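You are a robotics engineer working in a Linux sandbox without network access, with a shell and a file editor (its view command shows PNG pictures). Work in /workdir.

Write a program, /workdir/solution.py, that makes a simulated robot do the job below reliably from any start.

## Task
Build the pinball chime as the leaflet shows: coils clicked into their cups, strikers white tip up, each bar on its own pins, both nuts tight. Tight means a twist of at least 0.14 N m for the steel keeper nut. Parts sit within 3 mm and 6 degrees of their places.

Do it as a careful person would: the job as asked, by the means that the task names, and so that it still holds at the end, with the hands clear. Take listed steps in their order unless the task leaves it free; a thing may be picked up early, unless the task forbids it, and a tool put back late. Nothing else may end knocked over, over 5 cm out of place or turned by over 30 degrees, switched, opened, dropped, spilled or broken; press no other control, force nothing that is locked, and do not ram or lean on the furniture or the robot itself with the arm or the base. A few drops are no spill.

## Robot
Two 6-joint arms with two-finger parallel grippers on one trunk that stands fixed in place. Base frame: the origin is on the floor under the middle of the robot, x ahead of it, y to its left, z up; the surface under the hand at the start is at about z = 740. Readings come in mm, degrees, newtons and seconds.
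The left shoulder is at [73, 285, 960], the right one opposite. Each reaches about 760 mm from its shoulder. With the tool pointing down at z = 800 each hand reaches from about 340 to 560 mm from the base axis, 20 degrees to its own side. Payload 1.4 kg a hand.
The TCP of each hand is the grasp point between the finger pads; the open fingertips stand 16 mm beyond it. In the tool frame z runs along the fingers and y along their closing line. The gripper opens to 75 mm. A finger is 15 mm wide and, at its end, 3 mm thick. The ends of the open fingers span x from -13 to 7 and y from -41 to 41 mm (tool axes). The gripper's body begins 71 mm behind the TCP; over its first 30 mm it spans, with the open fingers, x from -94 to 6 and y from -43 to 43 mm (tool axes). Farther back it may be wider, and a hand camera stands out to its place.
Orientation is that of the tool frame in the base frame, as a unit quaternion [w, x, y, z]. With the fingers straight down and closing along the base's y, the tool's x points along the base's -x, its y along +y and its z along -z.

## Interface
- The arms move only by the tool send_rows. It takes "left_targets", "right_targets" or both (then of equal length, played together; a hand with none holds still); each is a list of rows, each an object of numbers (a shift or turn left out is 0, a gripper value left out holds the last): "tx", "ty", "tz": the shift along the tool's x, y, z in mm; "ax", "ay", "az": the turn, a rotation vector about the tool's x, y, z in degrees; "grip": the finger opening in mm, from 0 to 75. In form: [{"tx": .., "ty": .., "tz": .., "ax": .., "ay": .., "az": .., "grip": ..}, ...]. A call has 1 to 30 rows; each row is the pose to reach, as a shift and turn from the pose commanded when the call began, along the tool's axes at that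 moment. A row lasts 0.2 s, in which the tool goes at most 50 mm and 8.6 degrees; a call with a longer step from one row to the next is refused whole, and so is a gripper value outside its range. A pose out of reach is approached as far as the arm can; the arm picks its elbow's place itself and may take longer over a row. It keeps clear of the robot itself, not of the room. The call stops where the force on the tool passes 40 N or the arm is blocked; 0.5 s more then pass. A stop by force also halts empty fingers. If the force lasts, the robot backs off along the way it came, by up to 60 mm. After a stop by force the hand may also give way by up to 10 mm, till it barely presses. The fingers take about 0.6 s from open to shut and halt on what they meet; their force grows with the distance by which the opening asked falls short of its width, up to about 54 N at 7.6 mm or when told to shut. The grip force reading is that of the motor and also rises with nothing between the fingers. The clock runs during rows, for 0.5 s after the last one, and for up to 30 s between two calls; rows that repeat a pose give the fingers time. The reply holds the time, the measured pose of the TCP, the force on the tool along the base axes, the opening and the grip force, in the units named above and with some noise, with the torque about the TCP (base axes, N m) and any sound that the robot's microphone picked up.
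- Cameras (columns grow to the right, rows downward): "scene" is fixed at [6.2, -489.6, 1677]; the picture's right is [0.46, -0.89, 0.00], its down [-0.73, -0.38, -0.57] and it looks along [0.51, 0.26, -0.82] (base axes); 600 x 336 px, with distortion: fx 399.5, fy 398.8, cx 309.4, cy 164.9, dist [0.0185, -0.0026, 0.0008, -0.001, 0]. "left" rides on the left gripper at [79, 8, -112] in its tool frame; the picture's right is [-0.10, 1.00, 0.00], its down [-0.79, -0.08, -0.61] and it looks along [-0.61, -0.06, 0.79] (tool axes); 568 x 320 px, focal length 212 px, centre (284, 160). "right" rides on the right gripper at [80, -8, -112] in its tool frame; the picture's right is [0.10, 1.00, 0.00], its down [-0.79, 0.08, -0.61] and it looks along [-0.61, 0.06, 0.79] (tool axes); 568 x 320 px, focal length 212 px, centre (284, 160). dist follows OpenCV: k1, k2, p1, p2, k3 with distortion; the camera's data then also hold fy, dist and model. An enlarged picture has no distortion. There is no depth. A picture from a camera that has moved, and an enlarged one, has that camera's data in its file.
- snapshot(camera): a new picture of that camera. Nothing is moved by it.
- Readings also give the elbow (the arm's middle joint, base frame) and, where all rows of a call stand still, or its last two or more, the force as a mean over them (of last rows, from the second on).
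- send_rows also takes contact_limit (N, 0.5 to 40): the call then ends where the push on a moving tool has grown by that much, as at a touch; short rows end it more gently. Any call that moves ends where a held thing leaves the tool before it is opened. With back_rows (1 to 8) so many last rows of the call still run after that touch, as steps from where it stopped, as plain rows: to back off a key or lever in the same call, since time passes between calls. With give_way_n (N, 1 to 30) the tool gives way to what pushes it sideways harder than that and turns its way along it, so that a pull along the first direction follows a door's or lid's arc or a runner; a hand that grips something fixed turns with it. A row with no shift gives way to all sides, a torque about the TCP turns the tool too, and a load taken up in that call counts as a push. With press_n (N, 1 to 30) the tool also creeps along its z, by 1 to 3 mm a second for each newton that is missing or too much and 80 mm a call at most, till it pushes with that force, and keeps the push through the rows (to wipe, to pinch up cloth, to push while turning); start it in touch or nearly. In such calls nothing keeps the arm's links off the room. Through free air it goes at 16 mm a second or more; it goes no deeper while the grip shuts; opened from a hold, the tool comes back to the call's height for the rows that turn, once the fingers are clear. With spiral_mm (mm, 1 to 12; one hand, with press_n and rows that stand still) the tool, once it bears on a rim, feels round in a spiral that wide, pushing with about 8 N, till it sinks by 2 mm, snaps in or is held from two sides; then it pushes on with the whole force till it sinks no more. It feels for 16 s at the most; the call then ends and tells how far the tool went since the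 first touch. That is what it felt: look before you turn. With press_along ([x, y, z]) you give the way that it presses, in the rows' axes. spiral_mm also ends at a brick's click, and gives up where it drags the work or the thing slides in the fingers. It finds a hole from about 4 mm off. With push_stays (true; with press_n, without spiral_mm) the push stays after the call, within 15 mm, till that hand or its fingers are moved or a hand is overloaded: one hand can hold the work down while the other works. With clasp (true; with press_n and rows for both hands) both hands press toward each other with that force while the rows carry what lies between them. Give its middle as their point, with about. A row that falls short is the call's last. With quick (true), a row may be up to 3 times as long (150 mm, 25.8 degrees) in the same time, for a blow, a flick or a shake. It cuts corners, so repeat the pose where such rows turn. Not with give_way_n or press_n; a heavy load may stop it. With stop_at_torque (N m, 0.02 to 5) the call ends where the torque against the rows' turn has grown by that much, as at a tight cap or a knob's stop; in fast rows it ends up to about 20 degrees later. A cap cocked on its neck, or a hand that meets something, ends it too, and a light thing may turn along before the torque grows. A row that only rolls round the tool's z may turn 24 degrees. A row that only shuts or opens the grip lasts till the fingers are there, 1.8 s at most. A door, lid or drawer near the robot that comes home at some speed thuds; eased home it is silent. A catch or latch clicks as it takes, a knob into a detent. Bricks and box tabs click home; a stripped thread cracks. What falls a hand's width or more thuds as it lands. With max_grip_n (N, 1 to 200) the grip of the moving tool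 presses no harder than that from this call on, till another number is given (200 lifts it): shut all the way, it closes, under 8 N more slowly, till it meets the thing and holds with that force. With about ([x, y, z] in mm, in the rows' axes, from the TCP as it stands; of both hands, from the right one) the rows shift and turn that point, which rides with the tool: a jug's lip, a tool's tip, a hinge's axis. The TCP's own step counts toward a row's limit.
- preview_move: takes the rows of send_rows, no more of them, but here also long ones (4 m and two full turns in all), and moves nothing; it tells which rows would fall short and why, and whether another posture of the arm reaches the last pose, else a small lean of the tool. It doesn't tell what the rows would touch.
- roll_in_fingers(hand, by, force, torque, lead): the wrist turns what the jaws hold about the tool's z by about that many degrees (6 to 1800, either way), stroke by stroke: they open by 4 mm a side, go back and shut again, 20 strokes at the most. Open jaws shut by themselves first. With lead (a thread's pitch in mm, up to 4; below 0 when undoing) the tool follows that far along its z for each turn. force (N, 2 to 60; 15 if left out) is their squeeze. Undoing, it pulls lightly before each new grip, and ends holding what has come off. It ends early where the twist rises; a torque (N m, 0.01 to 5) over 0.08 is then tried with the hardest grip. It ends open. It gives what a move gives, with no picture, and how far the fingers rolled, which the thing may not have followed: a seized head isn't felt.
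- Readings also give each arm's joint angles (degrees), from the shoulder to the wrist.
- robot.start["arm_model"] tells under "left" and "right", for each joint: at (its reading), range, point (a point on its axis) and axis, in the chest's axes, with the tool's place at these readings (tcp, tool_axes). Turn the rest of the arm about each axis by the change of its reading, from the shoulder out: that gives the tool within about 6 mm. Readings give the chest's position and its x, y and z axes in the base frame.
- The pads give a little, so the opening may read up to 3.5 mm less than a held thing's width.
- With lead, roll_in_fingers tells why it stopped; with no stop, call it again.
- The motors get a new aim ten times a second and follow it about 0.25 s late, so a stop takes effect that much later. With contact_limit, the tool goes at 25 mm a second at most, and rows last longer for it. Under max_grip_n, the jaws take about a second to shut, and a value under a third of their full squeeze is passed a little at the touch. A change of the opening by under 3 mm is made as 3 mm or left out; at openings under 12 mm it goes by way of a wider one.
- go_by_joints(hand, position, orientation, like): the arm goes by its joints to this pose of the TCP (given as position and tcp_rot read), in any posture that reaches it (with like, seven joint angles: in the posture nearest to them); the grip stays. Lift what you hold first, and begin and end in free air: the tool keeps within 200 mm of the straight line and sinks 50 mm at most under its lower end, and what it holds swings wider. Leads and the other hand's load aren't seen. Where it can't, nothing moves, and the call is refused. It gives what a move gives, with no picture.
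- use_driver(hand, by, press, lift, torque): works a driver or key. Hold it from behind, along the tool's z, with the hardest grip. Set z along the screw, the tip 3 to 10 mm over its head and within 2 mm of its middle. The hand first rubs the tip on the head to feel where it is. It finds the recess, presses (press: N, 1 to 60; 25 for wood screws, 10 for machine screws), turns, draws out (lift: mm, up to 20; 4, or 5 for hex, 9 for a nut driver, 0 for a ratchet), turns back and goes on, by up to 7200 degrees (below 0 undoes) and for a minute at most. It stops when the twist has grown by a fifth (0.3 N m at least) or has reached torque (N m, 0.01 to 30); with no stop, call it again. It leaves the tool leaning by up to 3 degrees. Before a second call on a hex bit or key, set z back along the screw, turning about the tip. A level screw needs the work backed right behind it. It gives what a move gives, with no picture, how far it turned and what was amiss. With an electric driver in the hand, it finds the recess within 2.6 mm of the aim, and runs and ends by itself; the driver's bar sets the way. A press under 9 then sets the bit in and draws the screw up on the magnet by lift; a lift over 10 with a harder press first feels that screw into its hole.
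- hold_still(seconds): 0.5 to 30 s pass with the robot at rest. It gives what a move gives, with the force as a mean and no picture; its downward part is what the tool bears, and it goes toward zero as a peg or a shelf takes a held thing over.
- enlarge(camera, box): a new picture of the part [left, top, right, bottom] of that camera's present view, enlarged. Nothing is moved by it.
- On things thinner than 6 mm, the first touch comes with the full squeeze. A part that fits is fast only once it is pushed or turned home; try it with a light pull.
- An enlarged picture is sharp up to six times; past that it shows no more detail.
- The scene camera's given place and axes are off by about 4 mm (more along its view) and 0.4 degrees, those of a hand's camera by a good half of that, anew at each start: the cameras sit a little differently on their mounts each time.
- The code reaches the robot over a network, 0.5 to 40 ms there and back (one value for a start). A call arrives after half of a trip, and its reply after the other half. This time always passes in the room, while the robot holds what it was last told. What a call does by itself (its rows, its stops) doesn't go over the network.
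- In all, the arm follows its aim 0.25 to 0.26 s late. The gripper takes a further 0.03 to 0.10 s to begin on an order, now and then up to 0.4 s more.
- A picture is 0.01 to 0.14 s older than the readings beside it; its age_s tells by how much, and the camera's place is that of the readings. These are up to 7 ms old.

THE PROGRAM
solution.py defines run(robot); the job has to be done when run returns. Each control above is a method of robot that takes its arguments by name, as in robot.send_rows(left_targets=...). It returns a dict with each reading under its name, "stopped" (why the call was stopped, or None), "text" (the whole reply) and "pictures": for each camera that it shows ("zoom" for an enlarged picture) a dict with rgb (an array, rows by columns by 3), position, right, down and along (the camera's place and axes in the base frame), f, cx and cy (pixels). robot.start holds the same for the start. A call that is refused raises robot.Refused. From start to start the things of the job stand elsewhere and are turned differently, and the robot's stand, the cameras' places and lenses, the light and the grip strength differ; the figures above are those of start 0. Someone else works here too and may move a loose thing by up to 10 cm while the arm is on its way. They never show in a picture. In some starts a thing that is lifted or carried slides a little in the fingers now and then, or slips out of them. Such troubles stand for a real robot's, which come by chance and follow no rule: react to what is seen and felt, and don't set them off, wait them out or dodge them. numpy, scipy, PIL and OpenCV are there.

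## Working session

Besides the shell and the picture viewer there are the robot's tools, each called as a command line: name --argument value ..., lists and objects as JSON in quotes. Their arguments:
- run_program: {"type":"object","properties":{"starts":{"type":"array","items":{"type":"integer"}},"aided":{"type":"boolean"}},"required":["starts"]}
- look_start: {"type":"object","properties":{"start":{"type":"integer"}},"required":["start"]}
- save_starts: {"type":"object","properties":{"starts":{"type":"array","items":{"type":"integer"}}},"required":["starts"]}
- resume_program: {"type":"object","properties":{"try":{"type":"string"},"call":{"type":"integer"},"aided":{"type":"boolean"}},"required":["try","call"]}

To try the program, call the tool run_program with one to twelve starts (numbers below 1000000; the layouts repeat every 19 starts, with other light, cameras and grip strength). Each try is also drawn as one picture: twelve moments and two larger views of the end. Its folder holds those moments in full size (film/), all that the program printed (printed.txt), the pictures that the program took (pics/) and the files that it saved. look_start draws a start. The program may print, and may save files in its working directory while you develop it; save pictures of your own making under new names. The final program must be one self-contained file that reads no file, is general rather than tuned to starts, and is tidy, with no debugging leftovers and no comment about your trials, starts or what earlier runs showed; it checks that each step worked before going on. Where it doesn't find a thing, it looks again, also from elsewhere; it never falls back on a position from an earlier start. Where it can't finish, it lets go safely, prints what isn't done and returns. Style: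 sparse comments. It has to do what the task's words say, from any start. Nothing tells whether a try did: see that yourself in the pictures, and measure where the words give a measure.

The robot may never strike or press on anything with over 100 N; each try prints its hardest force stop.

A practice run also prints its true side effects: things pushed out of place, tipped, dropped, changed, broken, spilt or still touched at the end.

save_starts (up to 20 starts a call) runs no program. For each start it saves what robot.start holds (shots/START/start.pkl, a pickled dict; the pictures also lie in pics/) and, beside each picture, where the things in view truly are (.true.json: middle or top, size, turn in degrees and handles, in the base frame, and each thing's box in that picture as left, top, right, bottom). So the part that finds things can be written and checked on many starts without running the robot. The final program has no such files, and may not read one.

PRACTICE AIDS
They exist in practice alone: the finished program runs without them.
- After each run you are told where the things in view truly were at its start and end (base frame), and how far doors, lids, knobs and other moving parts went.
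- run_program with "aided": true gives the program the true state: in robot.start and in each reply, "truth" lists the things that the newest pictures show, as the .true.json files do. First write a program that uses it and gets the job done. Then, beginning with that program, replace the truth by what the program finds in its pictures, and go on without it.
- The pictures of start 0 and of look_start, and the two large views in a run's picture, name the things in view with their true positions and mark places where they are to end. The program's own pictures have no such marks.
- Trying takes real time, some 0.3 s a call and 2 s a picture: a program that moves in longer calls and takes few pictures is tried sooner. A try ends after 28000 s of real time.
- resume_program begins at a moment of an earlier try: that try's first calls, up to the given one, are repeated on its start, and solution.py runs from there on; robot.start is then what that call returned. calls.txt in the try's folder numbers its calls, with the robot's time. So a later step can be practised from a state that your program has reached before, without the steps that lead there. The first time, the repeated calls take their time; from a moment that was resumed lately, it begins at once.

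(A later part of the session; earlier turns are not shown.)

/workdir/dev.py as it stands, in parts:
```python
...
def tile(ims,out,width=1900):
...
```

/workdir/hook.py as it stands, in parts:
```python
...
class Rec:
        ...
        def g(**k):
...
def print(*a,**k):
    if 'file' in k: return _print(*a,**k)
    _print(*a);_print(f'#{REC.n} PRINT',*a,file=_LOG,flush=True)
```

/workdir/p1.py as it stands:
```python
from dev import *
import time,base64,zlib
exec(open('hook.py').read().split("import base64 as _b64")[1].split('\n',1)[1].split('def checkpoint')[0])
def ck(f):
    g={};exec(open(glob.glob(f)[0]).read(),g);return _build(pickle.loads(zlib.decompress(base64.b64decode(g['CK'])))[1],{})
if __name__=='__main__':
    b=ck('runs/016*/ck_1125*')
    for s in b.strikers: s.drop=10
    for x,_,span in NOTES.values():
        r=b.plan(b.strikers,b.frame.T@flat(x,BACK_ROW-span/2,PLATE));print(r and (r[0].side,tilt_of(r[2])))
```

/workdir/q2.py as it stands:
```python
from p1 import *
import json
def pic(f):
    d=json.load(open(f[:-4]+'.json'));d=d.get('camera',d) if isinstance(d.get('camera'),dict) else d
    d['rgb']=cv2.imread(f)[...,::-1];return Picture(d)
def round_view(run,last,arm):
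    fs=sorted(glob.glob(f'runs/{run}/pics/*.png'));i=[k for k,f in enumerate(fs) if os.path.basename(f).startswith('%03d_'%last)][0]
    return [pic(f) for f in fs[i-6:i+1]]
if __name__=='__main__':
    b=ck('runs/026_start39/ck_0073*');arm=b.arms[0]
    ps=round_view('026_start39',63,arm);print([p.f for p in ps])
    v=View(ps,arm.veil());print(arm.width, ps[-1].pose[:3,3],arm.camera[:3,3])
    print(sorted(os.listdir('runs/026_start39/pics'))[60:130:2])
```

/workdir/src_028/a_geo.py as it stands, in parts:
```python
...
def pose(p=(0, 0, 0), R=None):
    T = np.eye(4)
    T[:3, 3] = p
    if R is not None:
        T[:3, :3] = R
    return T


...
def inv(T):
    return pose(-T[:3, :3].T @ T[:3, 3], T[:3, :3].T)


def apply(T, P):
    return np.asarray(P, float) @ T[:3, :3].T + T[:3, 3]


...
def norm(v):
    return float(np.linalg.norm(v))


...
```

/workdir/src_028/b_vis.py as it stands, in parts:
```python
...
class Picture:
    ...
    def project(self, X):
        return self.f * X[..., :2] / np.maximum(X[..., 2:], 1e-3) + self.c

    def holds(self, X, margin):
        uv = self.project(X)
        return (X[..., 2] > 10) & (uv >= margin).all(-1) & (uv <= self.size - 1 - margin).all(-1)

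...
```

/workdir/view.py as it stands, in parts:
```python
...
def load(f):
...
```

run_program --starts '[95,96,97,98,100,101,105,108,110,111,112,113]' --aided true

```text
start 95: the program ran to its end; ended at 432 s after 408 calls; force stops 0; side effects: none; picture: runs/031_start95/film.png
truly, at the start (base frame, mm): chime frame middle [532.0, -278.0, 784.0], turned -123.0 degrees; chime striker middle [443.0, -456.0, 773.0], turned -118.0 degrees; long chime bar middle [678.0, -70.0, 756.0], turned -124.0 degrees; chime striker middle [414.0, -511.0, 773.0], turned -118.0 degrees; medium chime bar middle [752.0, 39.0, 756.0], turned -124.0 degrees; chime striker middle [385.0, -565.0, 773.0], turned -118.0 degrees; short chime bar middle [715.0, -16.0, 756.0], turned -124.0 degrees; red keeper strip middle [503.0, -62.0, 756.0], turned -124.0 degrees; chime coil middle [504.0, -486.0, 781.0], turned -118.0 degrees; chime coil middle [474.0, -543.0, 781.0], turned -118.0 degrees; chime coil middle [444.0, -599.0, 781.0], turned -118.0 degrees; steel keeper nut middle [373.0, -449.0, 768.0], turned -118.0 degrees; steel keeper nut middle [340.0, -511.0, 768.0], turned -118.0 degrees; chime parts block middle [414.0, -511.0, 750.0], turned -118.0 degrees; keeper rest middle [503.0, -62.0, 747.0], turned -34.0 degrees
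truly, at the end (base frame, mm): chime frame middle [532.0, -278.0, 784.0], turned -123.0 degrees; chime striker middle [531.0, -277.0, 774.0], turned -93.0 degrees; long chime bar middle [678.0, -70.0, 756.0], turned -124.0 degrees; chime striker middle [505.0, -327.0, 774.0], turned -111.0 degrees; medium chime bar middle [752.0, 39.0, 756.0], turned -124.0 degrees; chime striker middle [557.0, -227.0, 774.0], turned -71.0 degrees; short chime bar middle [715.0, -16.0, 756.0], turned -124.0 degrees; red keeper strip middle [503.0, -62.0, 756.0], turned -124.0 degrees; chime coil middle [557.0, -227.0, 766.0], turned -117.0 degrees; chime coil middle [530.0, -277.0, 766.0], turned -95.0 degrees; chime coil middle [504.0, -327.0, 766.0], turned -103.0 degrees; steel keeper nut middle [373.0, -449.0, 768.0], turned -118.0 degrees; steel keeper nut middle [340.0, -511.0, 768.0], turned -118.0 degrees; chime parts block middle [414.0, -511.0, 750.0], turned -118.0 degrees; keeper rest middle [503.0, -62.0, 747.0], turned -34.0 degrees; chime leaflet middle [790.0, -427.0, 873.0], turned -125.0 degrees
s(f"no hand can take the {parts[0].name} to its place")
<run_path>.Hopeless: no hand can take the long bar to its place

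start 96: the program ran to its end; ended at 1356 s after 1075 calls; force stops 0; side effects: none; picture: runs/031_start96/film.png
truly, at the start (base frame, mm): chime frame middle [466.0, 74.0, 784.0], turned -78.0 degrees; chime striker middle [549.0, -115.0, 773.0], turned -76.0 degrees; long chime bar middle [436.0, 284.0, 756.0], turned -97.0 degrees; chime striker middle [564.0, -175.0, 773.0], turned -76.0 degrees; medium chime bar middle [453.0, 415.0, 756.0], turned -97.0 degrees; chime striker middle [579.0, -235.0, 773.0], turned -76.0 degrees; short chime bar middle [444.0, 349.0, 756.0], turned -97.0 degrees; red keeper strip middle [297.0, 202.0, 756.0], turned -78.0 degrees; chime coil middle [614.0, -96.0, 781.0], turned -76.0 degrees; chime coil middle [630.0, -159.0, 781.0], turned -76.0 degrees; chime coil middle [645.0, -221.0, 781.0], turned -76.0 degrees; steel keeper nut middle [492.0, -157.0, 768.0], turned -76.0 degrees; steel keeper nut middle [509.0, -225.0, 768.0], turned -76.0 degrees; keeper rest middle [297.0, 202.0, 747.0], turned 12.0 degrees; chime parts block middle [564.0, -175.0, 750.0], turned -76.0 degrees; chime bar rest middle [444.0, 349.0, 747.0], turned -97.0 degrees
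truly, at the end (base frame, mm): chime frame middle [466.0, 74.0, 784.0], turned -78.0 degrees; long chime bar middle [448.0, 127.0, 808.0], turned -78.0 degrees; medium chime bar middle [464.0, 73.0, 808.0], turned -78.0 degrees; chime striker middle [448.0, 127.0, 774.0], turned -35.0 degrees; short chime bar middle [481.0, 20.0, 808.0], turned -78.0 degrees; red keeper strip middle [505.0, 82.0, 815.0], turned -78.0 degrees; chime coil middle [464.0, 73.0, 766.0], turned -99.0 degrees; chime coil middle [481.0, 20.0, 766.0], turned -72.0 degrees; chime coil middle [448.0, 127.0, 766.0], turned -55.0 degrees; steel keeper nut middle [485.0, 180.0, 824.0], turned -101.0 degrees; steel keeper nut middle [525.0, -16.0, 824.0], turned -82.0 degrees; keeper rest middle [297.0, 202.0, 747.0], turned 12.0 degrees; chime bar rest middle [444.0, 349.0, 747.0], turned -97.0 degrees; chime parts block middle [564.0, -175.0, 750.0], turned -76.0 degrees
left nut: tightened with 0.27 N m
right nut: tightened with 0.21 N m
DONE

start 97: the program ran to its end; ended at 1232 s after 1053 calls; force stops 0; side effects: none; picture: runs/031_start97/film.png
truly, at the start (base frame, mm): chime frame middle [502.0, 109.0, 784.0], turned -78.0 degrees; chime striker middle [542.0, -95.0, 773.0], turned -77.0 degrees; long chime bar middle [476.0, 335.0, 756.0], turned -48.0 degrees; chime striker middle [556.0, -155.0, 773.0], turned -77.0 degrees; medium chime bar middle [388.0, 433.0, 756.0], turned -48.0 degrees; chime striker middle [569.0, -216.0, 773.0], turned -77.0 degrees; short chime bar middle [432.0, 384.0, 756.0], turned -48.0 degrees; red keeper strip middle [332.0, 238.0, 756.0], turned -78.0 degrees; chime coil middle [608.0, -78.0, 781.0], turned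 -77.0 degrees; chime coil middle [622.0, -141.0, 781.0], turned -77.0 degrees; chime coil middle [636.0, -203.0, 781.0], turned -77.0 degrees; steel keeper nut middle [485.0, -136.0, 768.0], turned -77.0 degrees; steel keeper nut middle [500.0, -204.0, 768.0], turned -77.0 degrees; keeper rest middle [332.0, 238.0, 747.0], turned 12.0 degrees; chime bar rest middle [432.0, 384.0, 747.0], turned -48.0 degrees
truly, at the end (base frame, mm): chime frame middle [501.0, 109.0, 784.0], turned -78.0 degrees; chime striker middle [482.0, 163.0, 774.0], turned -55.0 degrees; long chime bar middle [482.0, 162.0, 808.0], turned -78.0 degrees; chime striker middle [499.0, 109.0, 774.0], turned -51.0 degrees; medium chime bar middle [499.0, 109.0, 808.0], turned -78.0 degrees; short chime bar middle [516.0, 55.0, 808.0], turned -78.0 degrees; red keeper strip middle [539.0, 118.0, 815.0], turned -78.0 degrees; chime coil middle [483.0, 163.0, 766.0], turned -24.0 degrees; chime coil middle [500.0, 109.0, 766.0], turned -1.0 degrees; chime coil middle [516.0, 55.0, 766.0], turned -68.0 degrees; steel keeper nut middle [520.0, 215.0, 824.0], turned -91.0 degrees; steel keeper nut middle [561.0, 20.0, 829.0], turned -47.0 degrees; keeper rest middle [332.0, 238.0, 747.0], turned 12.0 degrees; chime parts block middle [556.0, -155.0, 750.0], turned -77.0 degrees; chime bar rest middle [432.0, 384.0, 747.0], turned -48.0 degrees
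left nut: tightened with 0.25 N m
Trying again: the frame was lost from sight.
1155, in search
    raise Hopeless(f"the {missing[0].name} was not found")
<run_path>.Hopeless: the frame was not found

start 98: the program ran to its end; ended at 1267 s after 1123 calls; force stops 0; side effects: none; picture: runs/031_start98/film.png
truly, at the start (base frame, mm): chime frame middle [502.0, 109.0, 784.0], turned -78.0 degrees; chime striker middle [530.0, -99.0, 773.0], turned -80.0 degrees; long chime bar middle [565.0, 354.0, 756.0], turned -69.0 degrees; chime striker middle [541.0, -160.0, 773.0], turned -80.0 degrees; medium chime bar middle [517.0, 476.0, 756.0], turned -69.0 degrees; chime striker middle [552.0, -221.0, 773.0], turned -80.0 degrees; short chime bar middle [541.0, 415.0, 756.0], turned -69.0 degrees; red keeper strip middle [343.0, 300.0, 756.0], turned -84.0 degrees; chime coil middle [596.0, -85.0, 781.0], turned -80.0 degrees; chime coil middle [608.0, -148.0, 781.0], turned -80.0 degrees; chime coil middle [620.0, -211.0, 781.0], turned -80.0 degrees; steel keeper nut middle [471.0, -138.0, 768.0], turned -80.0 degrees; steel keeper nut middle [484.0, -206.0, 768.0], turned -80.0 degrees; keeper rest middle [343.0, 300.0, 747.0], turned 6.0 degrees; chime bar rest middle [541.0, 415.0, 747.0], turned -69.0 degrees
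truly, at the end (base frame, mm): chime frame middle [501.0, 109.0, 784.0], turned -78.0 degrees; chime striker middle [484.0, 163.0, 774.0], turned -56.0 degrees; long chime bar middle [484.0, 162.0, 808.0], turned -78.0 degrees; medium chime bar middle [500.0, 109.0, 808.0], turned -78.0 degrees; chime striker middle [500.0, 109.0, 774.0], turned -46.0 degrees; short chime bar middle [516.0, 56.0, 808.0], turned -78.0 degrees; red keeper strip middle [539.0, 118.0, 815.0], turned -78.0 degrees; chime coil middle [483.0, 163.0, 766.0], turned -27.0 degrees; chime coil middle [500.0, 109.0, 766.0], turned -3.0 degrees; chime coil middle [517.0, 55.0, 766.0], turned -71.0 degrees; steel keeper nut middle [520.0, 215.0, 824.0], turned -95.0 degrees; steel keeper nut middle [503.0, -211.0, 768.0], turned 164.0 degrees; keeper rest middle [343.0, 300.0, 747.0], turned 6.0 degrees; chime parts block middle [541.0, -160.0, 750.0], turned -80.0 degrees; chime bar rest middle [541.0, 415.0, 747.0], turned -69.0 degrees
Trying again: the keeper strip was lost from sight.
left nut: tightened with 0.28 N m
Trying again: the nut was lost from sight.
e 1155, in search
    raise Hopeless(f"the {missing[0].name} was not found")
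<run_path>.Hopeless: the nut was not found

start 100: the program ran to its end; ended at 1410 s after 1121 calls; force stops 0; side effects: none; picture: runs/031_start100/film.png
truly, at the start (base frame, mm): chime frame middle [487.0, 80.0, 784.0], turned -95.0 degrees; chime striker middle [524.0, -99.0, 773.0], turned -78.0 degrees; long chime bar middle [497.0, 362.0, 756.0], turned -55.0 degrees; chime striker middle [536.0, -160.0, 773.0], turned -78.0 degrees; medium chime bar middle [420.0, 470.0, 756.0], turned -55.0 degrees; chime striker middle [549.0, -220.0, 773.0], turned -78.0 degrees; short chime bar middle [459.0, 416.0, 756.0], turned -55.0 degrees; red keeper strip middle [333.0, 240.0, 756.0], turned -84.0 degrees; chime coil middle [590.0, -83.0, 781.0], turned -78.0 degrees; chime coil middle [603.0, -146.0, 781.0], turned -78.0 degrees; chime coil middle [616.0, -209.0, 781.0], turned -78.0 degrees; steel keeper nut middle [466.0, -138.0, 768.0], turned -78.0 degrees; steel keeper nut middle [480.0, -207.0, 768.0], turned -78.0 degrees; keeper rest middle [333.0, 240.0, 747.0], turned 6.0 degrees; chime bar rest middle [459.0, 416.0, 747.0], turned -55.0 degrees; chime parts block middle [536.0, -160.0, 750.0], turned -78.0 degrees
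truly, at the end (base frame, mm): chime frame middle [488.0, 79.0, 784.0], turned -94.0 degrees; chime striker middle [484.0, 135.0, 774.0], turned -57.0 degrees; long chime bar middle [484.0, 135.0, 808.0], turned -94.0 degrees; chime striker middle [487.0, 79.0, 774.0], turned -63.0 degrees; medium chime bar middle [486.0, 80.0, 808.0], turned -94.0 degrees; chime striker middle [488.0, 23.0, 774.0], turned -50.0 degrees; short chime bar middle [489.0, 23.0, 808.0], turned -94.0 degrees; red keeper strip middle [527.0, 76.0, 815.0], turned -94.0 degrees; chime coil middle [484.0, 135.0, 766.0], turned -31.0 degrees; chime coil middle [486.0, 79.0, 766.0], turned -13.0 degrees; chime coil middle [488.0, 23.0, 766.0], turned -95.0 degrees; steel keeper nut middle [534.0, 176.0, 824.0], turned -109.0 degrees; steel keeper nut middle [521.0, -23.0, 824.0], turned -109.0 degrees; keeper rest middle [333.0, 240.0, 747.0], turned 6.0 degrees; chime bar rest middle [459.0, 416.0, 747.0], turned -55.0 degrees; chime parts block middle [536.0, -160.0, 750.0], turned -78.0 degrees
left nut: tightened with 0.22 N m
right nut: tightened with 0.24 N m
DONE

start 101: the program ran to its end; ended at 1571 s after 1204 calls; force stops 0; side effects: none; picture: runs/031_start101/film.png
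truly, at the start (base frame, mm): chime frame middle [493.0, 93.0, 784.0], turned -83.0 degrees; chime striker middle [547.0, -97.0, 773.0], turned -81.0 degrees; long chime bar middle [568.0, 355.0, 756.0], turned -55.0 degrees; chime striker middle [557.0, -158.0, 773.0], turned -81.0 degrees; medium chime bar middle [492.0, 463.0, 756.0], turned -55.0 degrees; chime striker middle [566.0, -219.0, 773.0], turned -81.0 degrees; short chime bar middle [530.0, 409.0, 756.0], turned -55.0 degrees; red keeper strip middle [329.0, 250.0, 756.0], turned -81.0 degrees; chime coil middle [614.0, -84.0, 781.0], turned -81.0 degrees; chime coil middle [624.0, -148.0, 781.0], turned -81.0 degrees; chime coil middle [634.0, -211.0, 781.0], turned -81.0 degrees; steel keeper nut middle [487.0, -134.0, 768.0], turned -81.0 degrees; steel keeper nut middle [498.0, -203.0, 768.0], turned -81.0 degrees; keeper rest middle [329.0, 250.0, 747.0], turned 9.0 degrees; chime bar rest middle [530.0, 409.0, 747.0], turned -55.0 degrees
truly, at the end (base frame, mm): chime frame middle [493.0, 93.0, 784.0], turned -84.0 degrees; chime striker middle [479.0, 148.0, 774.0], turned -52.0 degrees; long chime bar middle [480.0, 147.0, 808.0], turned -84.0 degrees; medium chime bar middle [491.0, 93.0, 808.0], turned -83.0 degrees; short chime bar middle [503.0, 38.0, 808.0], turned -83.0 degrees; red keeper strip middle [532.0, 97.0, 815.0], turned -84.0 degrees; chime coil middle [480.0, 148.0, 766.0], turned -24.0 degrees; chime coil middle [491.0, 93.0, 766.0], turned -12.0 degrees; chime coil middle [503.0, 38.0, 766.0], turned -80.0 degrees; steel keeper nut middle [522.0, 197.0, 824.0], turned -94.0 degrees; steel keeper nut middle [544.0, -2.0, 824.0], turned -121.0 degrees; keeper rest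 middle [329.0, 250.0, 747.0], turned 9.0 degrees; chime bar rest middle [530.0, 409.0, 747.0], turned -55.0 degrees; chime parts block middle [557.0, -158.0, 750.0], turned -81.0 degrees
left nut: tightened with 0.23 N m
right nut: tightened with 0.27 N m
DONE

start 105: the program ran to its end; ended at 1322 s after 1054 calls; force stops 0; side effects: none; picture: runs/031_start105/film.png
truly, at the start (base frame, mm): chime frame middle [421.0, 25.0, 784.0], turned -75.0 degrees; chime striker middle [468.0, -168.0, 773.0], turned -82.0 degrees; long chime bar middle [432.0, 282.0, 756.0], turned -96.0 degrees; chime striker middle [477.0, -230.0, 773.0], turned -82.0 degrees; medium chime bar middle [445.0, 414.0, 756.0], turned -96.0 degrees; chime striker middle [485.0, -291.0, 773.0], turned -82.0 degrees; short chime bar middle [438.0, 348.0, 756.0], turned -96.0 degrees; red keeper strip middle [262.0, 167.0, 756.0], turned -78.0 degrees; chime coil middle [535.0, -157.0, 781.0], turned -82.0 degrees; chime coil middle [544.0, -220.0, 781.0], turned -82.0 degrees; chime coil middle [553.0, -284.0, 781.0], turned -82.0 degrees; steel keeper nut middle [407.0, -204.0, 768.0], turned -82.0 degrees; steel keeper nut middle [417.0, -273.0, 768.0], turned -82.0 degrees; keeper rest middle [262.0, 167.0, 747.0], turned 12.0 degrees; chime bar rest middle [438.0, 348.0, 747.0], turned -96.0 degrees; chime parts block middle [477.0, -230.0, 750.0], turned -82.0 degrees
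truly, at the end (base frame, mm): chime frame middle [420.0, 25.0, 784.0], turned -75.0 degrees; chime striker middle [439.0, -28.0, 774.0], turned -92.0 degrees; long chime bar middle [399.0, 77.0, 808.0], turned -74.0 degrees; chime striker middle [419.0, 25.0, 774.0], turned -38.0 degrees; medium chime bar middle [419.0, 25.0, 808.0], turned -74.0 degrees; chime striker middle [399.0, 77.0, 774.0], turned -37.0 degrees; short chime bar middle [439.0, -27.0, 808.0], turned -75.0 degrees; red keeper strip middle [458.0, 36.0, 815.0], turned -75.0 degrees; chime coil middle [419.0, 24.0, 766.0], turned -56.0 degrees; chime coil middle [439.0, -28.0, 766.0], turned -85.0 degrees; chime coil middle [399.0, 77.0, 766.0], turned -35.0 degrees; steel keeper nut middle [485.0, -61.0, 824.0], turned -98.0 degrees; steel keeper nut middle [432.0, 132.0, 824.0], turned -79.0 degrees; keeper rest middle [262.0, 167.0, 747.0], turned 12.0 degrees; chime bar rest middle [438.0, 348.0, 747.0], turned -96.0 degrees; chime parts block middle [477.0, -230.0, 750.0], turned -82.0 degrees
Trying again: the nut did not come down tight.
left nut: tightened with 0.30 N m
right nut: tightened with 0.23 N m
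DONE

start 108: the program ran to its end; ended at 1456 s after 1169 calls; force stops 0; side effects: none; picture: runs/031_start108/film.png
truly, at the start (base frame, mm): chime frame middle [481.0, 88.0, 784.0], turned -85.0 degrees; chime striker middle [524.0, -99.0, 773.0], turned -78.0 degrees; long chime bar middle [481.0, 347.0, 756.0], turned -96.0 degrees; chime striker middle [536.0, -159.0, 773.0], turned -78.0 degrees; medium chime bar middle [495.0, 478.0, 756.0], turned -96.0 degrees; chime striker middle [549.0, -220.0, 773.0], turned -78.0 degrees; short chime bar middle [488.0, 412.0, 756.0], turned -96.0 degrees; red keeper strip middle [332.0, 238.0, 756.0], turned -78.0 degrees; chime coil middle [590.0, -83.0, 781.0], turned -78.0 degrees; chime coil middle [603.0, -146.0, 781.0], turned -78.0 degrees; chime coil middle [616.0, -208.0, 781.0], turned -78.0 degrees; steel keeper nut middle [466.0, -138.0, 768.0], turned -78.0 degrees; steel keeper nut middle [480.0, -207.0, 768.0], turned -78.0 degrees; keeper rest middle [332.0, 238.0, 747.0], turned 12.0 degrees; chime bar rest middle [488.0, 412.0, 747.0], turned -96.0 degrees
truly, at the end (base frame, mm): chime frame middle [481.0, 88.0, 784.0], turned -85.0 degrees; long chime bar middle [470.0, 143.0, 808.0], turned -85.0 degrees; chime striker middle [479.0, 88.0, 774.0], turned -62.0 degrees; medium chime bar middle [478.0, 88.0, 808.0], turned -85.0 degrees; chime striker middle [469.0, 142.0, 774.0], turned -40.0 degrees; short chime bar middle [489.0, 33.0, 808.0], turned -85.0 degrees; red keeper strip middle [520.0, 91.0, 815.0], turned -85.0 degrees; chime coil middle [469.0, 143.0, 766.0], turned -54.0 degrees; chime coil middle [479.0, 88.0, 766.0], turned 9.0 degrees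; chime coil middle [489.0, 32.0, 766.0], turned -81.0 degrees; steel keeper nut middle [512.0, 191.0, 824.0], turned -104.0 degrees; steel keeper nut middle [529.0, -9.0, 824.0], turned -111.0 degrees; keeper rest middle [332.0, 238.0, 747.0], turned 12.0 degrees; chime bar rest middle [488.0, 413.0, 747.0], turned -96.0 degrees; chime parts block middle [536.0, -160.0, 750.0], turned -78.0 degrees
Trying again: the nut did not come down tight.
left nut: tightened with 0.23 N m
right nut: tightened with 0.22 N m
DONE

start 110: the program ran to its end; ended at 1385 s after 1128 calls; force stops 0; side effects: none; picture: runs/031_start110/film.png
truly, at the start (base frame, mm): chime frame middle [483.0, 88.0, 784.0], turned -83.0 degrees; chime striker middle [524.0, -99.0, 773.0], turned -78.0 degrees; long chime bar middle [457.0, 332.0, 756.0], turned -91.0 degrees; chime striker middle [536.0, -160.0, 773.0], turned -78.0 degrees; medium chime bar middle [460.0, 464.0, 756.0], turned -91.0 degrees; chime striker middle [549.0, -220.0, 773.0], turned -78.0 degrees; short chime bar middle [458.0, 398.0, 756.0], turned -91.0 degrees; red keeper strip middle [332.0, 238.0, 756.0], turned -78.0 degrees; chime coil middle [590.0, -83.0, 781.0], turned -78.0 degrees; chime coil middle [603.0, -146.0, 781.0], turned -78.0 degrees; chime coil middle [616.0, -209.0, 781.0], turned -78.0 degrees; steel keeper nut middle [466.0, -138.0, 768.0], turned -78.0 degrees; steel keeper nut middle [480.0, -207.0, 768.0], turned -78.0 degrees; keeper rest middle [332.0, 238.0, 747.0], turned 12.0 degrees; chime parts block middle [536.0, -160.0, 750.0], turned -78.0 degrees; chime bar rest middle [458.0, 398.0, 747.0], turned -91.0 degrees
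truly, at the end (base frame, mm): chime frame middle [482.0, 88.0, 784.0], turned -82.0 degrees; long chime bar middle [468.0, 142.0, 808.0], turned -82.0 degrees; medium chime bar middle [480.0, 88.0, 808.0], turned -82.0 degrees; chime striker middle [468.0, 143.0, 774.0], turned -39.0 degrees; short chime bar middle [493.0, 33.0, 808.0], turned -82.0 degrees; red keeper strip middle [521.0, 93.0, 815.0], turned -82.0 degrees; chime coil middle [468.0, 143.0, 766.0], turned -23.0 degrees; chime coil middle [493.0, 33.0, 766.0], turned -87.0 degrees; chime coil middle [481.0, 88.0, 766.0], turned -88.0 degrees; steel keeper nut middle [509.0, 192.0, 824.0], turned -102.0 degrees; steel keeper nut middle [535.0, -6.0, 824.0], turned -110.0 degrees; keeper rest middle [332.0, 238.0, 747.0], turned 12.0 degrees; chime bar rest middle [458.0, 398.0, 747.0], turned -91.0 degrees; chime parts block middle [536.0, -160.0, 750.0], turned -78.0 degrees
left nut: tightened with 0.24 N m
right nut: tightened with 0.24 N m
DONE

start 111: the program ran to its end; ended at 1339 s after 1073 calls; force stops 0; side effects: none; picture: runs/031_start111/film.png
truly, at the start (base frame, mm): chime frame middle [466.0, 66.0, 784.0], turned -82.0 degrees; chime striker middle [567.0, -136.0, 773.0], turned -95.0 degrees; long chime bar middle [414.0, 320.0, 756.0], turned -64.0 degrees; chime striker middle [561.0, -198.0, 773.0], turned -95.0 degrees; medium chime bar middle [356.0, 439.0, 756.0], turned -64.0 degrees; chime striker middle [556.0, -260.0, 773.0], turned -95.0 degrees; short chime bar middle [385.0, 380.0, 756.0], turned -64.0 degrees; red keeper strip middle [297.0, 202.0, 756.0], turned -78.0 degrees; chime coil middle [634.0, -140.0, 781.0], turned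 -95.0 degrees; chime coil middle [629.0, -204.0, 781.0], turned -95.0 degrees; chime coil middle [623.0, -268.0, 781.0], turned -95.0 degrees; steel keeper nut middle [499.0, -158.0, 768.0], turned -95.0 degrees; steel keeper nut middle [493.0, -227.0, 768.0], turned -95.0 degrees; keeper rest middle [297.0, 202.0, 747.0], turned 12.0 degrees; chime bar rest middle [385.0, 380.0, 747.0], turned -64.0 degrees
truly, at the end (base frame, mm): chime frame middle [466.0, 67.0, 784.0], turned -82.0 degrees; chime striker middle [451.0, 121.0, 774.0], turned -66.0 degrees; long chime bar middle [451.0, 121.0, 808.0], turned -82.0 degrees; medium chime bar middle [465.0, 67.0, 808.0], turned -82.0 degrees; short chime bar middle [478.0, 12.0, 808.0], turned -82.0 degrees; red keeper strip middle [505.0, 72.0, 815.0], turned -82.0 degrees; chime coil middle [478.0, 12.0, 766.0], turned -94.0 degrees; chime coil middle [465.0, 67.0, 766.0], turned -108.0 degrees; chime coil middle [451.0, 121.0, 766.0], turned -62.0 degrees; steel keeper nut middle [491.0, 172.0, 824.0], turned 145.0 degrees; steel keeper nut middle [520.0, -26.0, 824.0], turned -116.0 degrees; keeper rest middle [297.0, 202.0, 747.0], turned 12.0 degrees; chime bar rest middle [385.0, 380.0, 747.0], turned -64.0 degrees; chime parts block middle [561.0, -198.0, 750.0], turned -95.0 degrees
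left nut: tightened with 0.23 N m
right nut: tightened with 0.28 N m
DONE

start 112: the program ran to its end; ended at 1316 s after 1211 calls; force stops 0; side effects: none; picture: runs/031_start112/film.png
truly, at the start (base frame, mm): chime frame middle [495.0, 98.0, 784.0], turned -79.0 degrees; chime striker middle [524.0, -99.0, 773.0], turned -78.0 degrees; long chime bar middle [479.0, 363.0, 756.0], turned -77.0 degrees; chime striker middle [536.0, -160.0, 773.0], turned -78.0 degrees; medium chime bar middle [450.0, 491.0, 756.0], turned -77.0 degrees; chime striker middle [549.0, -220.0, 773.0], turned -78.0 degrees; short chime bar middle [464.0, 427.0, 756.0], turned -77.0 degrees; red keeper strip middle [326.0, 254.0, 756.0], turned -82.0 degrees; chime coil middle [590.0, -83.0, 781.0], turned -78.0 degrees; chime coil middle [603.0, -146.0, 781.0], turned -78.0 degrees; chime coil middle [616.0, -209.0, 781.0], turned -78.0 degrees; steel keeper nut middle [466.0, -138.0, 768.0], turned -78.0 degrees; steel keeper nut middle [480.0, -207.0, 768.0], turned -78.0 degrees; keeper rest middle [326.0, 254.0, 747.0], turned 8.0 degrees; chime parts block middle [536.0, -160.0, 750.0], turned -78.0 degrees; chime bar rest middle [464.0, 427.0, 747.0], turned -77.0 degrees
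truly, at the end (base frame, mm): chime frame middle [495.0, 98.0, 784.0], turned -80.0 degrees; chime striker middle [494.0, 98.0, 774.0], turned -69.0 degrees; long chime bar middle [478.0, 151.0, 808.0], turned -79.0 degrees; medium chime bar middle [493.0, 97.0, 808.0], turned -79.0 degrees; chime striker middle [478.0, 151.0, 774.0], turned -39.0 degrees; short chime bar middle [509.0, 43.0, 808.0], turned -79.0 degrees; red keeper strip middle [534.0, 104.0, 815.0], turned -80.0 degrees; chime coil middle [478.0, 151.0, 766.0], turned -63.0 degrees; chime coil middle [494.0, 97.0, 766.0], turned -4.0 degrees; chime coil middle [509.0, 43.0, 766.0], turned -80.0 degrees; steel keeper nut middle [516.0, 203.0, 824.0], turned -79.0 degrees; steel keeper nut middle [553.0, 7.0, 829.0], turned -64.0 degrees; keeper rest middle [326.0, 254.0, 747.0], turned 7.0 degrees; chime parts block middle [536.0, -160.0, 750.0], turned -78.0 degrees; chime bar rest middle [465.0, 427.0, 747.0], turned -77.0 degrees
Trying again: the coil did not go in.
left nut: tightened with 0.22 N m
Trying again: the frame was lost from sight.
1155, in search
    raise Hopeless(f"the {missing[0].name} was not found")
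<run_path>.Hopeless: the frame was not found

start 113: the program ran to its end; ended at 1105 s after 1002 calls; force stops 0; side effects: none; picture: runs/031_start113/film.png
truly, at the start (base frame, mm): chime frame middle [466.0, 74.0, 784.0], turned -78.0 degrees; chime striker middle [488.0, -134.0, 773.0], turned -78.0 degrees; long chime bar middle [523.0, 298.0, 756.0], turned -56.0 degrees; chime striker middle [501.0, -195.0, 773.0], turned -78.0 degrees; medium chime bar middle [450.0, 409.0, 756.0], turned -56.0 degrees; chime striker middle [513.0, -256.0, 773.0], turned -78.0 degrees; short chime bar middle [486.0, 354.0, 756.0], turned -56.0 degrees; red keeper strip middle [297.0, 214.0, 756.0], turned -84.0 degrees; chime coil middle [555.0, -119.0, 781.0], turned -78.0 degrees; chime coil middle [568.0, -181.0, 781.0], turned -78.0 degrees; chime coil middle [580.0, -244.0, 781.0], turned -78.0 degrees; steel keeper nut middle [430.0, -174.0, 768.0], turned -78.0 degrees; steel keeper nut middle [444.0, -242.0, 768.0], turned -78.0 degrees; keeper rest middle [297.0, 214.0, 747.0], turned 6.0 degrees; chime bar rest middle [486.0, 354.0, 747.0], turned -56.0 degrees; chime parts block middle [501.0, -195.0, 750.0], turned -78.0 degrees
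truly, at the end (base frame, mm): chime frame middle [466.0, 74.0, 784.0], turned -78.0 degrees; chime striker middle [464.0, 74.0, 774.0], turned -59.0 degrees; long chime bar middle [448.0, 127.0, 808.0], turned -78.0 degrees; medium chime bar middle [465.0, 74.0, 808.0], turned -78.0 degrees; chime striker middle [447.0, 127.0, 774.0], turned -46.0 degrees; short chime bar middle [481.0, 20.0, 808.0], turned -78.0 degrees; red keeper strip middle [504.0, 82.0, 815.0], turned -78.0 degrees; chime coil middle [448.0, 127.0, 766.0], turned -62.0 degrees; chime coil middle [464.0, 74.0, 766.0], turned -59.0 degrees; chime coil middle [481.0, 20.0, 766.0], turned -76.0 degrees; steel keeper nut middle [485.0, 180.0, 824.0], turned -99.0 degrees; steel keeper nut middle [525.0, -16.0, 829.0], turned -55.0 degrees; keeper rest middle [297.0, 214.0, 747.0], turned 6.0 degrees; chime parts block middle [501.0, -195.0, 750.0], turned -78.0 degrees; chime bar rest middle [486.0, 353.0, 747.0], turned -56.0 degrees
left nut: tightened with 0.26 N m
Trying again: the frame was lost from sight.
1155, in search
    raise Hopeless(f"the {missing[0].name} was not found")
<run_path>.Hopeless: the frame was not found
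```

```bash
cd /workdir; for r in 97 112 113; do echo == $r; tac runs/031_start$r/log.txt | grep -m1 -B14 -A3 STROKES | tac | cut -c1-200; done
```

```text
== 97
  #960 RESULT nut [-0.59  0.18  0.15 -0.02 -0.04 -0.  ]
  #960 RESULT nut [-0.59  0.18  0.15 -0.02 -0.04 -0.  ]
CHECKPOINT 960 nut t 1165.2 real 995 {'send_rows': 555, 'hold_still': 109, 'enlarge': 159, 'snapshot': 37}
#960 STROKES left 42 100.0
  #966 MISSED frame [(0.42, 21), (0.84, 20), (0.47, 21), (0.73, 17), (0.76, 21), (0.68, 17), (0.82, 16), (0.51, 14)]
  #969 MISSED frame [(0.4, 21), (0.85, 20), (0.48, 21), (0.75, 16), (0.78, 21), (0.73, 16), (0.38, 16), (0.75, 21)]
#969 PRINT Trying again: the frame was lost from sight.
   #972 wait
  #979 discover ['frame'] ['0.71/0.24', '0.71/0.24', '0.19/0.06', '0.21/0.06', '0.18/0.04', '0.38/0.03'] [array([498.89, 109.38, 740.73])]
  #988 discover ['frame'] ['0.70/0.13', '0.30/0.08', '0.29/0.05', '0.22/0.05', '0.20/0.05', '0.19/0.04'] [array([500.31, 109.51, 741.82])]
  #997 discover ['frame'] ['0.78/0.20', '0.49/0.09', '0.23/0.06', '0.47/0.04', '0.20/0.03', '0.23/0.03'] [array([498.4 , 106.38, 741.2 ])]
  #1006 discover ['frame'] ['0.68/0.24', '0.20/0.06', '0.17/0.05', '0.21/0.05', '0.25/0.05', '0.19/0.04'] [array([498.7 , 110.64, 740.25])]
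  #1015 discover ['frame'] ['0.81/0.21', '0.29/0.09', '0.37/0.07', '0.23/0.06', '0.17/0.05', '0.16/0.04'] [array([498.26, 106.84, 740.59])]
   #1018 wait
  #1025 discover ['frame'] ['0.20/0.06', '0.29/0.06', '0.21/0.06', '0.20/0.06', '0.23/0.05', '0.20/0.05'] []
  #1034 discover ['frame'] ['0.74/0.21', '0.74/0.21', '0.20/0.07', '0.22/0.06', '0.16/0.05', '0.19/0.03'] [array([496.04, 106.08, 740.42])]
  #1043 discover ['frame'] ['0.39/0.09', '0.17/0.04', '0.46/0.04', '0.19/0.04', '0.13/0.03', '0.15/0.03'] []
  #1053 discover ['frame'] ['0.45/0.11', '0.44/0.09', '0.31/0.08', '0.28/0.06', '0.30/0.06', '0.27/0.06'] []
== 112
  #1118 RESULT nut [-0.36  0.19 -0.17  0.03 -0.04  0.  ]
  #1118 RESULT nut [-0.36  0.19 -0.17  0.03 -0.04  0.  ]
CHECKPOINT 1118 nut t 1251.8 real 1071 {'send_rows': 599, 'hold_still': 135, 'enlarge': 171, 'snapshot': 51}
#1118 STROKES left 42 100.0
  #1124 MISSED frame [(0.66, 17), (0.44, 17), (0.67, 20), (0.51, 19), (0.61, 23), (0.54, 17), (0.28, 32), (0.47, 17)]
  #1127 MISSED frame [(0.42, 18), (0.46, 18), (0.71, 20), (0.4, 19), (0.29, 55), (0.79, 25), (0.53, 18), (0.43, 17)]
#1127 PRINT Trying again: the frame was lost from sight.
  #1136 discover ['frame'] ['0.82/0.30', '0.82/0.30', '0.44/0.11', '0.25/0.07', '0.22/0.07', '0.24/0.07'] [array([506.87,  98.49, 740.85])]
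  #1145 discover ['frame'] ['0.75/0.22', '0.29/0.09', '0.29/0.09', '0.24/0.07', '0.30/0.07', '0.35/0.05'] [array([507.66,  98.68, 740.73])]
  #1154 discover ['frame'] ['0.83/0.21', '0.84/0.21', '0.26/0.06', '0.20/0.05', '0.53/0.04', '0.49/0.03'] [array([505.95,  95.49, 740.59])]
  #1163 discover ['frame'] ['0.78/0.29', '0.45/0.10', '0.20/0.07', '0.34/0.07', '0.27/0.07', '0.18/0.04'] [array([506.54,  99.28, 740.25])]
   #1166 wait
  #1173 discover ['frame'] ['0.87/0.23', '0.30/0.09', '0.20/0.07', '0.24/0.07', '0.27/0.06', '0.16/0.05'] [array([505.85,  95.32, 740.66])]
   #1176 wait
  #1183 discover ['frame'] ['0.29/0.08', '0.22/0.07', '0.23/0.07', '0.25/0.06', '0.27/0.05', '0.25/0.05'] []
  #1192 discover ['frame'] ['0.82/0.23', '0.26/0.08', '0.20/0.07', '0.20/0.05', '0.22/0.04', '0.19/0.02'] [array([504.13,  95.14, 740.05])]
  #1201 discover ['frame'] ['0.77/0.26', '0.21/0.07', '0.17/0.05', '0.23/0.04', '0.19/0.04', '0.21/0.04'] [array([506.31,  99.63, 738.64])]
  #1211 discover ['frame'] ['0.45/0.10', '0.47/0.08', '0.35/0.07', '0.32/0.07', '0.29/0.06', '0.27/0.06'] []
== 113
  #909 RESULT nut [-0.39  0.16  0.18 -0.03 -0.01 -0.  ]
  #909 RESULT nut [-0.39  0.16  0.18 -0.03 -0.01 -0.  ]
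CHECKPOINT 909 nut t 1037.8 real 893 {'send_rows': 488, 'hold_still': 104, 'enlarge': 153, 'snapshot': 27}
#909 STROKES left 36 120.0
  #915 MISSED frame [(0.4, 22), (0.46, 21), (0.53, 13), (0.44, 20), (0.54, 28), (0.43, 22), (0.47, 23), (0.57, 14)]
  #918 MISSED frame [(0.36, 22), (0.47, 21), (0.68, 13), (0.25, 20), (0.52, 28), (0.51, 21), (0.45, 23), (0.58, 14)]
#918 PRINT Trying again: the frame was lost from sight.
   #921 wait
  #928 discover ['frame'] ['0.76/0.24', '0.76/0.24', '0.28/0.09', '0.24/0.06', '0.21/0.05', '0.21/0.03'] [array([473.33,  61.36, 741.55])]
  #937 discover ['frame'] ['0.75/0.23', '0.28/0.08', '0.26/0.07', '0.20/0.07', '0.23/0.07', '0.31/0.06'] [array([473.27,  62.86, 740.88])]
  #946 discover ['frame'] ['0.18/0.06', '0.22/0.05', '0.80/0.05', '0.80/0.05', '0.50/0.04', '0.19/0.04'] [array([470.99,  59.31, 741.26])]
  #955 discover ['frame'] ['0.77/0.29', '0.46/0.11', '0.24/0.06', '0.20/0.05', '0.17/0.05', '0.16/0.04'] [array([473.22,  62.97, 740.98])]
  #964 discover ['frame'] ['0.81/0.23', '0.81/0.22', '0.23/0.07', '0.31/0.06', '0.27/0.05', '0.17/0.02'] [array([472.26,  59.47, 741.32])]
  #973 discover ['frame'] ['0.36/0.07', '0.21/0.06', '0.24/0.05', '0.21/0.05', '0.17/0.05', '0.22/0.03'] []
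  #982 discover ['frame'] ['0.78/0.23', '0.24/0.07', '0.20/0.06', '0.19/0.04', '0.16/0.02', '0.19/0.02'] [array([469.83,  57.23, 741.38])]
   #985 wait
  #992 discover ['frame'] ['0.47/0.09', '0.43/0.08', '0.24/0.07', '0.28/0.05', '0.20/0.05', '0.14/0.04'] []
  #1002 discover ['frame'] ['0.77/0.22', '0.48/0.12', '0.30/0.06', '0.28/0.05', '0.18/0.05', '0.23/0.04'] [array([447.34,  94.37, 740.53])]
```

```bash
cd /workdir && for r in 105 108; do echo == $r; grep -B16 -A3 "did not come" runs/031_start$r/log.txt | cut -c1-170 | grep -v "sees nut"; done; echo; grep -B8 -A4 "PRINT Try" runs/031_start98/log.txt | cut -c1-220
```

```text
== 105
  #827 STRAY [-0.22 -0.05 -0.35] z 5.99
  #829 TWIST 0.056 [ 2.5 -0.7  0.3] 18.1 57.6 [-37.0]
  #832 STRAY [ 0.37  0.42 -0.16] z 5.99
  #835 STRAY [0.97 0.07 0.44] z 5.99
   #837 t=975.2 send_rows l 24r [ -3.4  10.6   3.3  -1.2   0.6 180. ]  p=[436.0, 134.0, 844.4] F=[1.5, -0.2, -0.1] M=[-0.14, -0.15, -0.03] w=18.4 gf=58.0 q=[16.3, 40.2, 0
  #837 TWIST -0.028 [ 1.5 -0.2 -0.1] 18.4 58.0 [-50.0]
  #837 TWIST -0.028 [ 1.5 -0.2 -0.1] 18.4 58.0 [-50.0]
  #838 TWIST 0.131 [ 0.4 -0.6 -0.6] 18.4 58.0 [-54.0]
  #839 TWIST 0.18 [-0.4 -0.8  0. ] 18.4 57.5 [-61.0]
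  #840 TWIST 0.317 [-2.5 -0.5 -0.3] 18.4 57.9 [-68.0]
  #841 TWIST 0.288 [-1.6  0.3  0.3] 18.4 57.9 [-74.0]
  #846 l sees frame 0.72 n=361 d=[-1.05  0.02 -0.15  0.12  0.01 -0.02] at [431.27  30.67 739.97   0.11   0.04 -74.79]
#846 PRINT Trying again: the nut did not come down tight.
#846 STROKES left 0 180.0
  #850 l sees frame 0.70 n=450 d=[ 0.54 -0.38  0.7  -0.13 -0.28  0.08] at [431.1   30.19 740.48  -0.15  -0.1  -74.71]
== 108
  #897 STRAY [ 0.51 -0.29  0.58] z 6.18
  #899 TWIST 0.05 [-3.5  0.6  0.1] 18.4 53.5 [-57.0]
  #902 STRAY [0.55 0.01 0.4 ] z 6.18
  #905 STRAY [ 0.04 -0.2  -0.12] z 6.18
   #907 t=1061.2 send_rows l 24r [ -3.5  -1.5   0.   18.3  -1.  179.1]  p=[509.6, 187.5, 842.7] F=[0.9, 0.3, -0.3] M=[-0.07, -0.06, -0.08] w=18.4 gf=53.7 q=[11.1, 51.9, 0
  #907 TWIST -0.078 [ 0.9  0.3 -0.3] 18.4 53.7 [-74.0]
  #907 TWIST -0.078 [ 0.9  0.3 -0.3] 18.4 53.7 [-74.0]
  #908 TWIST 0.141 [ 0.3 -0.2  0.4] 18.4 54.7 [-82.0]
  #909 TWIST 0.198 [-1.2 -0.3  0.5] 18.4 54.0 [-89.0]
  #910 TWIST 0.389 [-7.7  0.7  0.4] 18.4 54.2 [-96.0]
  #911 TWIST 0.324 [ 2.  -1.   0.2] 18.4 53.6 [-101.0]
  #916 l sees frame 0.76 n=183 d=[-1.18  0.29 -0.2   0.44  0.28 -0.12] at [487.13  88.45 739.97   0.36  -0.3  -85.69]
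#916 PRINT Trying again: the nut did not come down tight.
#916 STROKES left 6 180.0
  #921 l sees frame 0.72 n=451 d=[ 0.7  -0.15  0.15 -0.38 -0.04  0.09] at [487.03  87.75 740.09   0.02  -0.04 -85.6 ]

  #738 RESULT short bar [-0.4  -1.21  1.48 -0.33 -0.03  0.09]
CHECKPOINT 738 bar t 801.1 real 651 {'send_rows': 292, 'hold_still': 80, 'enlarge': 127, 'snapshot': 37}
#738 PLAN keeper strip [329.56 303.94 753.5 ] left merit 0.59 tilt 8 [-29.39   0.    12.4 ]  None 0.4 s
  #742 l sees keeper strip 0.76 n=134 d=[ 4.74  0.36 -1.36  0.01 -0.29  0.24] at [329.87 308.28 752.79   0.27  -0.23  97.33]
  #746 l sees keeper strip 0.79 n=159 d=[ 0.04  0.08  0.35  0.03 -0.48  0.06] at [330.41 308.14 753.44   0.55  -0.55  97.33]
  #750 l sees keeper strip 0.84 n=129 d=[-0.84 -0.36 -0.15  0.03 -0.17 -0.16] at [331.13 307.33 753.46   0.63  -0.65  97.15]
  #754 l sees keeper strip 0.82 n=118 d=[ 0.21 -0.54 -0.03  0.02 -0.08 -0.03] at [331.73 307.53 753.56   0.63  -0.66  97.1 ]
   #756 t=823.5 send_rows l 8r [ -7.2   4.3 -66.2   0.   -0.   -0. ]  p=[340.4, 330.0, 855.6] F=[1.1, 0.9, -1.6] M=[0.04, -0.03, 0.0] w=0.0 gf=22.4 q=[-0.8, 5.9, 0.0, 127.1, 43.3, 83.9, -87.2] stopped in row 7 (left hand
#756 PRINT Trying again: the keeper strip was lost from sight.
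  #757 TRUTH red keeper strip [338. 310. 756.] -84.0 0
  #766 l sees keeper strip 0.73 n=218 d=None at [326.83 318.88 753.67   0.15  -0.08  97.05]
  #766 discover ['keeper strip'] ['0.73/0.70', '0.73/0.70', '0.59/0.54', '0.59/0.54', '0.59/0.54', '0.49/0.37', '0.47/0.35', '0.45/0.31'] []
#766 PLAN keeper strip [326.83 318.88 753.67] left merit 0.59 tilt 8 [-29.39   0.    12.4 ]  None 0.4 s
--
   #1027 wait
  #1029 r sees parts block 0.88 n=275 d=[ 0.1  -0.    0.    0.01 -0.03 -0.  ] at [ 553.28 -144.07  739.12    0.06   -0.11  -77.26]
  #1029 r sees nut 0.80 n=87 d=[ 0.06  0.02  0.05  0.03  0.03 -0.  ] at [ 497.66 -192.65  760.08    0.1    -0.11  -77.26]
  #1033 r sees parts block 0.88 n=277 d=[ 0.22  0.03  0.08  0.02 -0.03 -0.09] at [ 553.29 -144.19  739.37    0.06   -0.13  -77.35]
  #1033 r sees nut 0.79 n=87 d=[ 0.07 -0.08  0.06  0.03  0.03  0.  ] at [ 497.53 -192.76  760.33    0.11   -0.13  -77.35]
  #1037 r sees parts block 0.89 n=249 d=[-0.29 -0.02 -0.12 -0.03 -0.08 -0.  ] at [ 553.21 -143.9   739.43    0.01   -0.16  -77.36]
  #1037 r sees nut 0.75 n=54 d=[-0.01  0.29 -0.08  0.01 -0.    0.  ] at [ 497.71 -192.37  760.31    0.01   -0.17  -77.36]
   #1039 t=1224.6 send_rows r 8r [-32.   -0.6 -49.8  -0.   -0.    0. ]  p=[478.4, -211.2, 857.5] F=[1.4, 0.1, 0.6] M=[0.0, 0.05, 0.02] w=0.0 gf=13.4 q=[10.7, 21.3, 0.0, 111.3, 15.3, 83.7, -11.2] stopped in row 8 (right h
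#1039 PRINT Trying again: the nut was lost from sight.
  #1040 TRUTH steel keeper nut [ 503. -211.  768.] 164.0 180
  #1048 discover ['nut'] ['0.53/0.42', '0.47/0.41', '0.46/0.41', '0.46/0.40', '0.43/0.36', '0.40/0.35', '0.38/0.29', '0.36/0.26'] []
   #1051 wait
  #1058 discover ['nut'] ['0.64/0.50', '0.64/0.50', '0.45/0.40', '0.45/0.36', '0.40/0.32', '0.41/0.30', '0.36/0.29', '0.33/0.28'] []
```

```bash
cd /workdir && python3 - <<'E'
from q2 import *
import json
for t in json.load(open('shots/1/pics/000_scene.true.json')):
    if 'rest' in t['name'] or 'bar' in t['name']: print({k:v for k,v in t.items() if k!='box'})
b=ck('runs/031_start96/ck_*survey*')
# rectified top views of the empty and the full rest
def rect(f,T,z,w=130,l=130,k=2.6):
    p=pic(f);g=np.meshgrid(np.arange(-w,w,1/k),np.arange(l,-l,-1/k));P=apply(T,np.dstack([g[0],g[1],0*g[0]]));P[...,2]=z
    uv=p.project(apply(inv(p.pose),P)).astype(np.float32);M=cv2.remap(np.ascontiguousarray(p.rgb),uv[...,0],uv[...,1],cv2.INTER_CUBIC)
    return M,p.holds(apply(inv(p.pose),P),0).mean()*p.f/norm(p.pose[:3,3]-T[:3,3])
T=b.bars['short'].T
fs=sorted(glob.glob('runs/031_start96/pics/*left*.png')+glob.glob('runs/031_start96/pics/*zoom*.png'))
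c=[]
for f in fs:
    n=int(os.path.basename(f).split('_')[0])
    if 30<n<80 or 440<n<700:
        p=pic(f);P=apply(T,[(x,y,0) for x in(-80,80) for y in(-80,80)])
        if p.holds(apply(inv(p.pose),P),0).all(): c.append((p.f/norm(p.pose[:3,3]-T[:3,3]),f,n))
c.sort(reverse=True);print(c[:6])
tile([rect(f,T,754)[0] for _,f,n in c[:2]],'tmp/v.png',1600)
E
```

```text
Traceback (most recent call last):
  File "<stdin>", line 4, in <module>
TypeError: string indices must be integers, not 'str'
```

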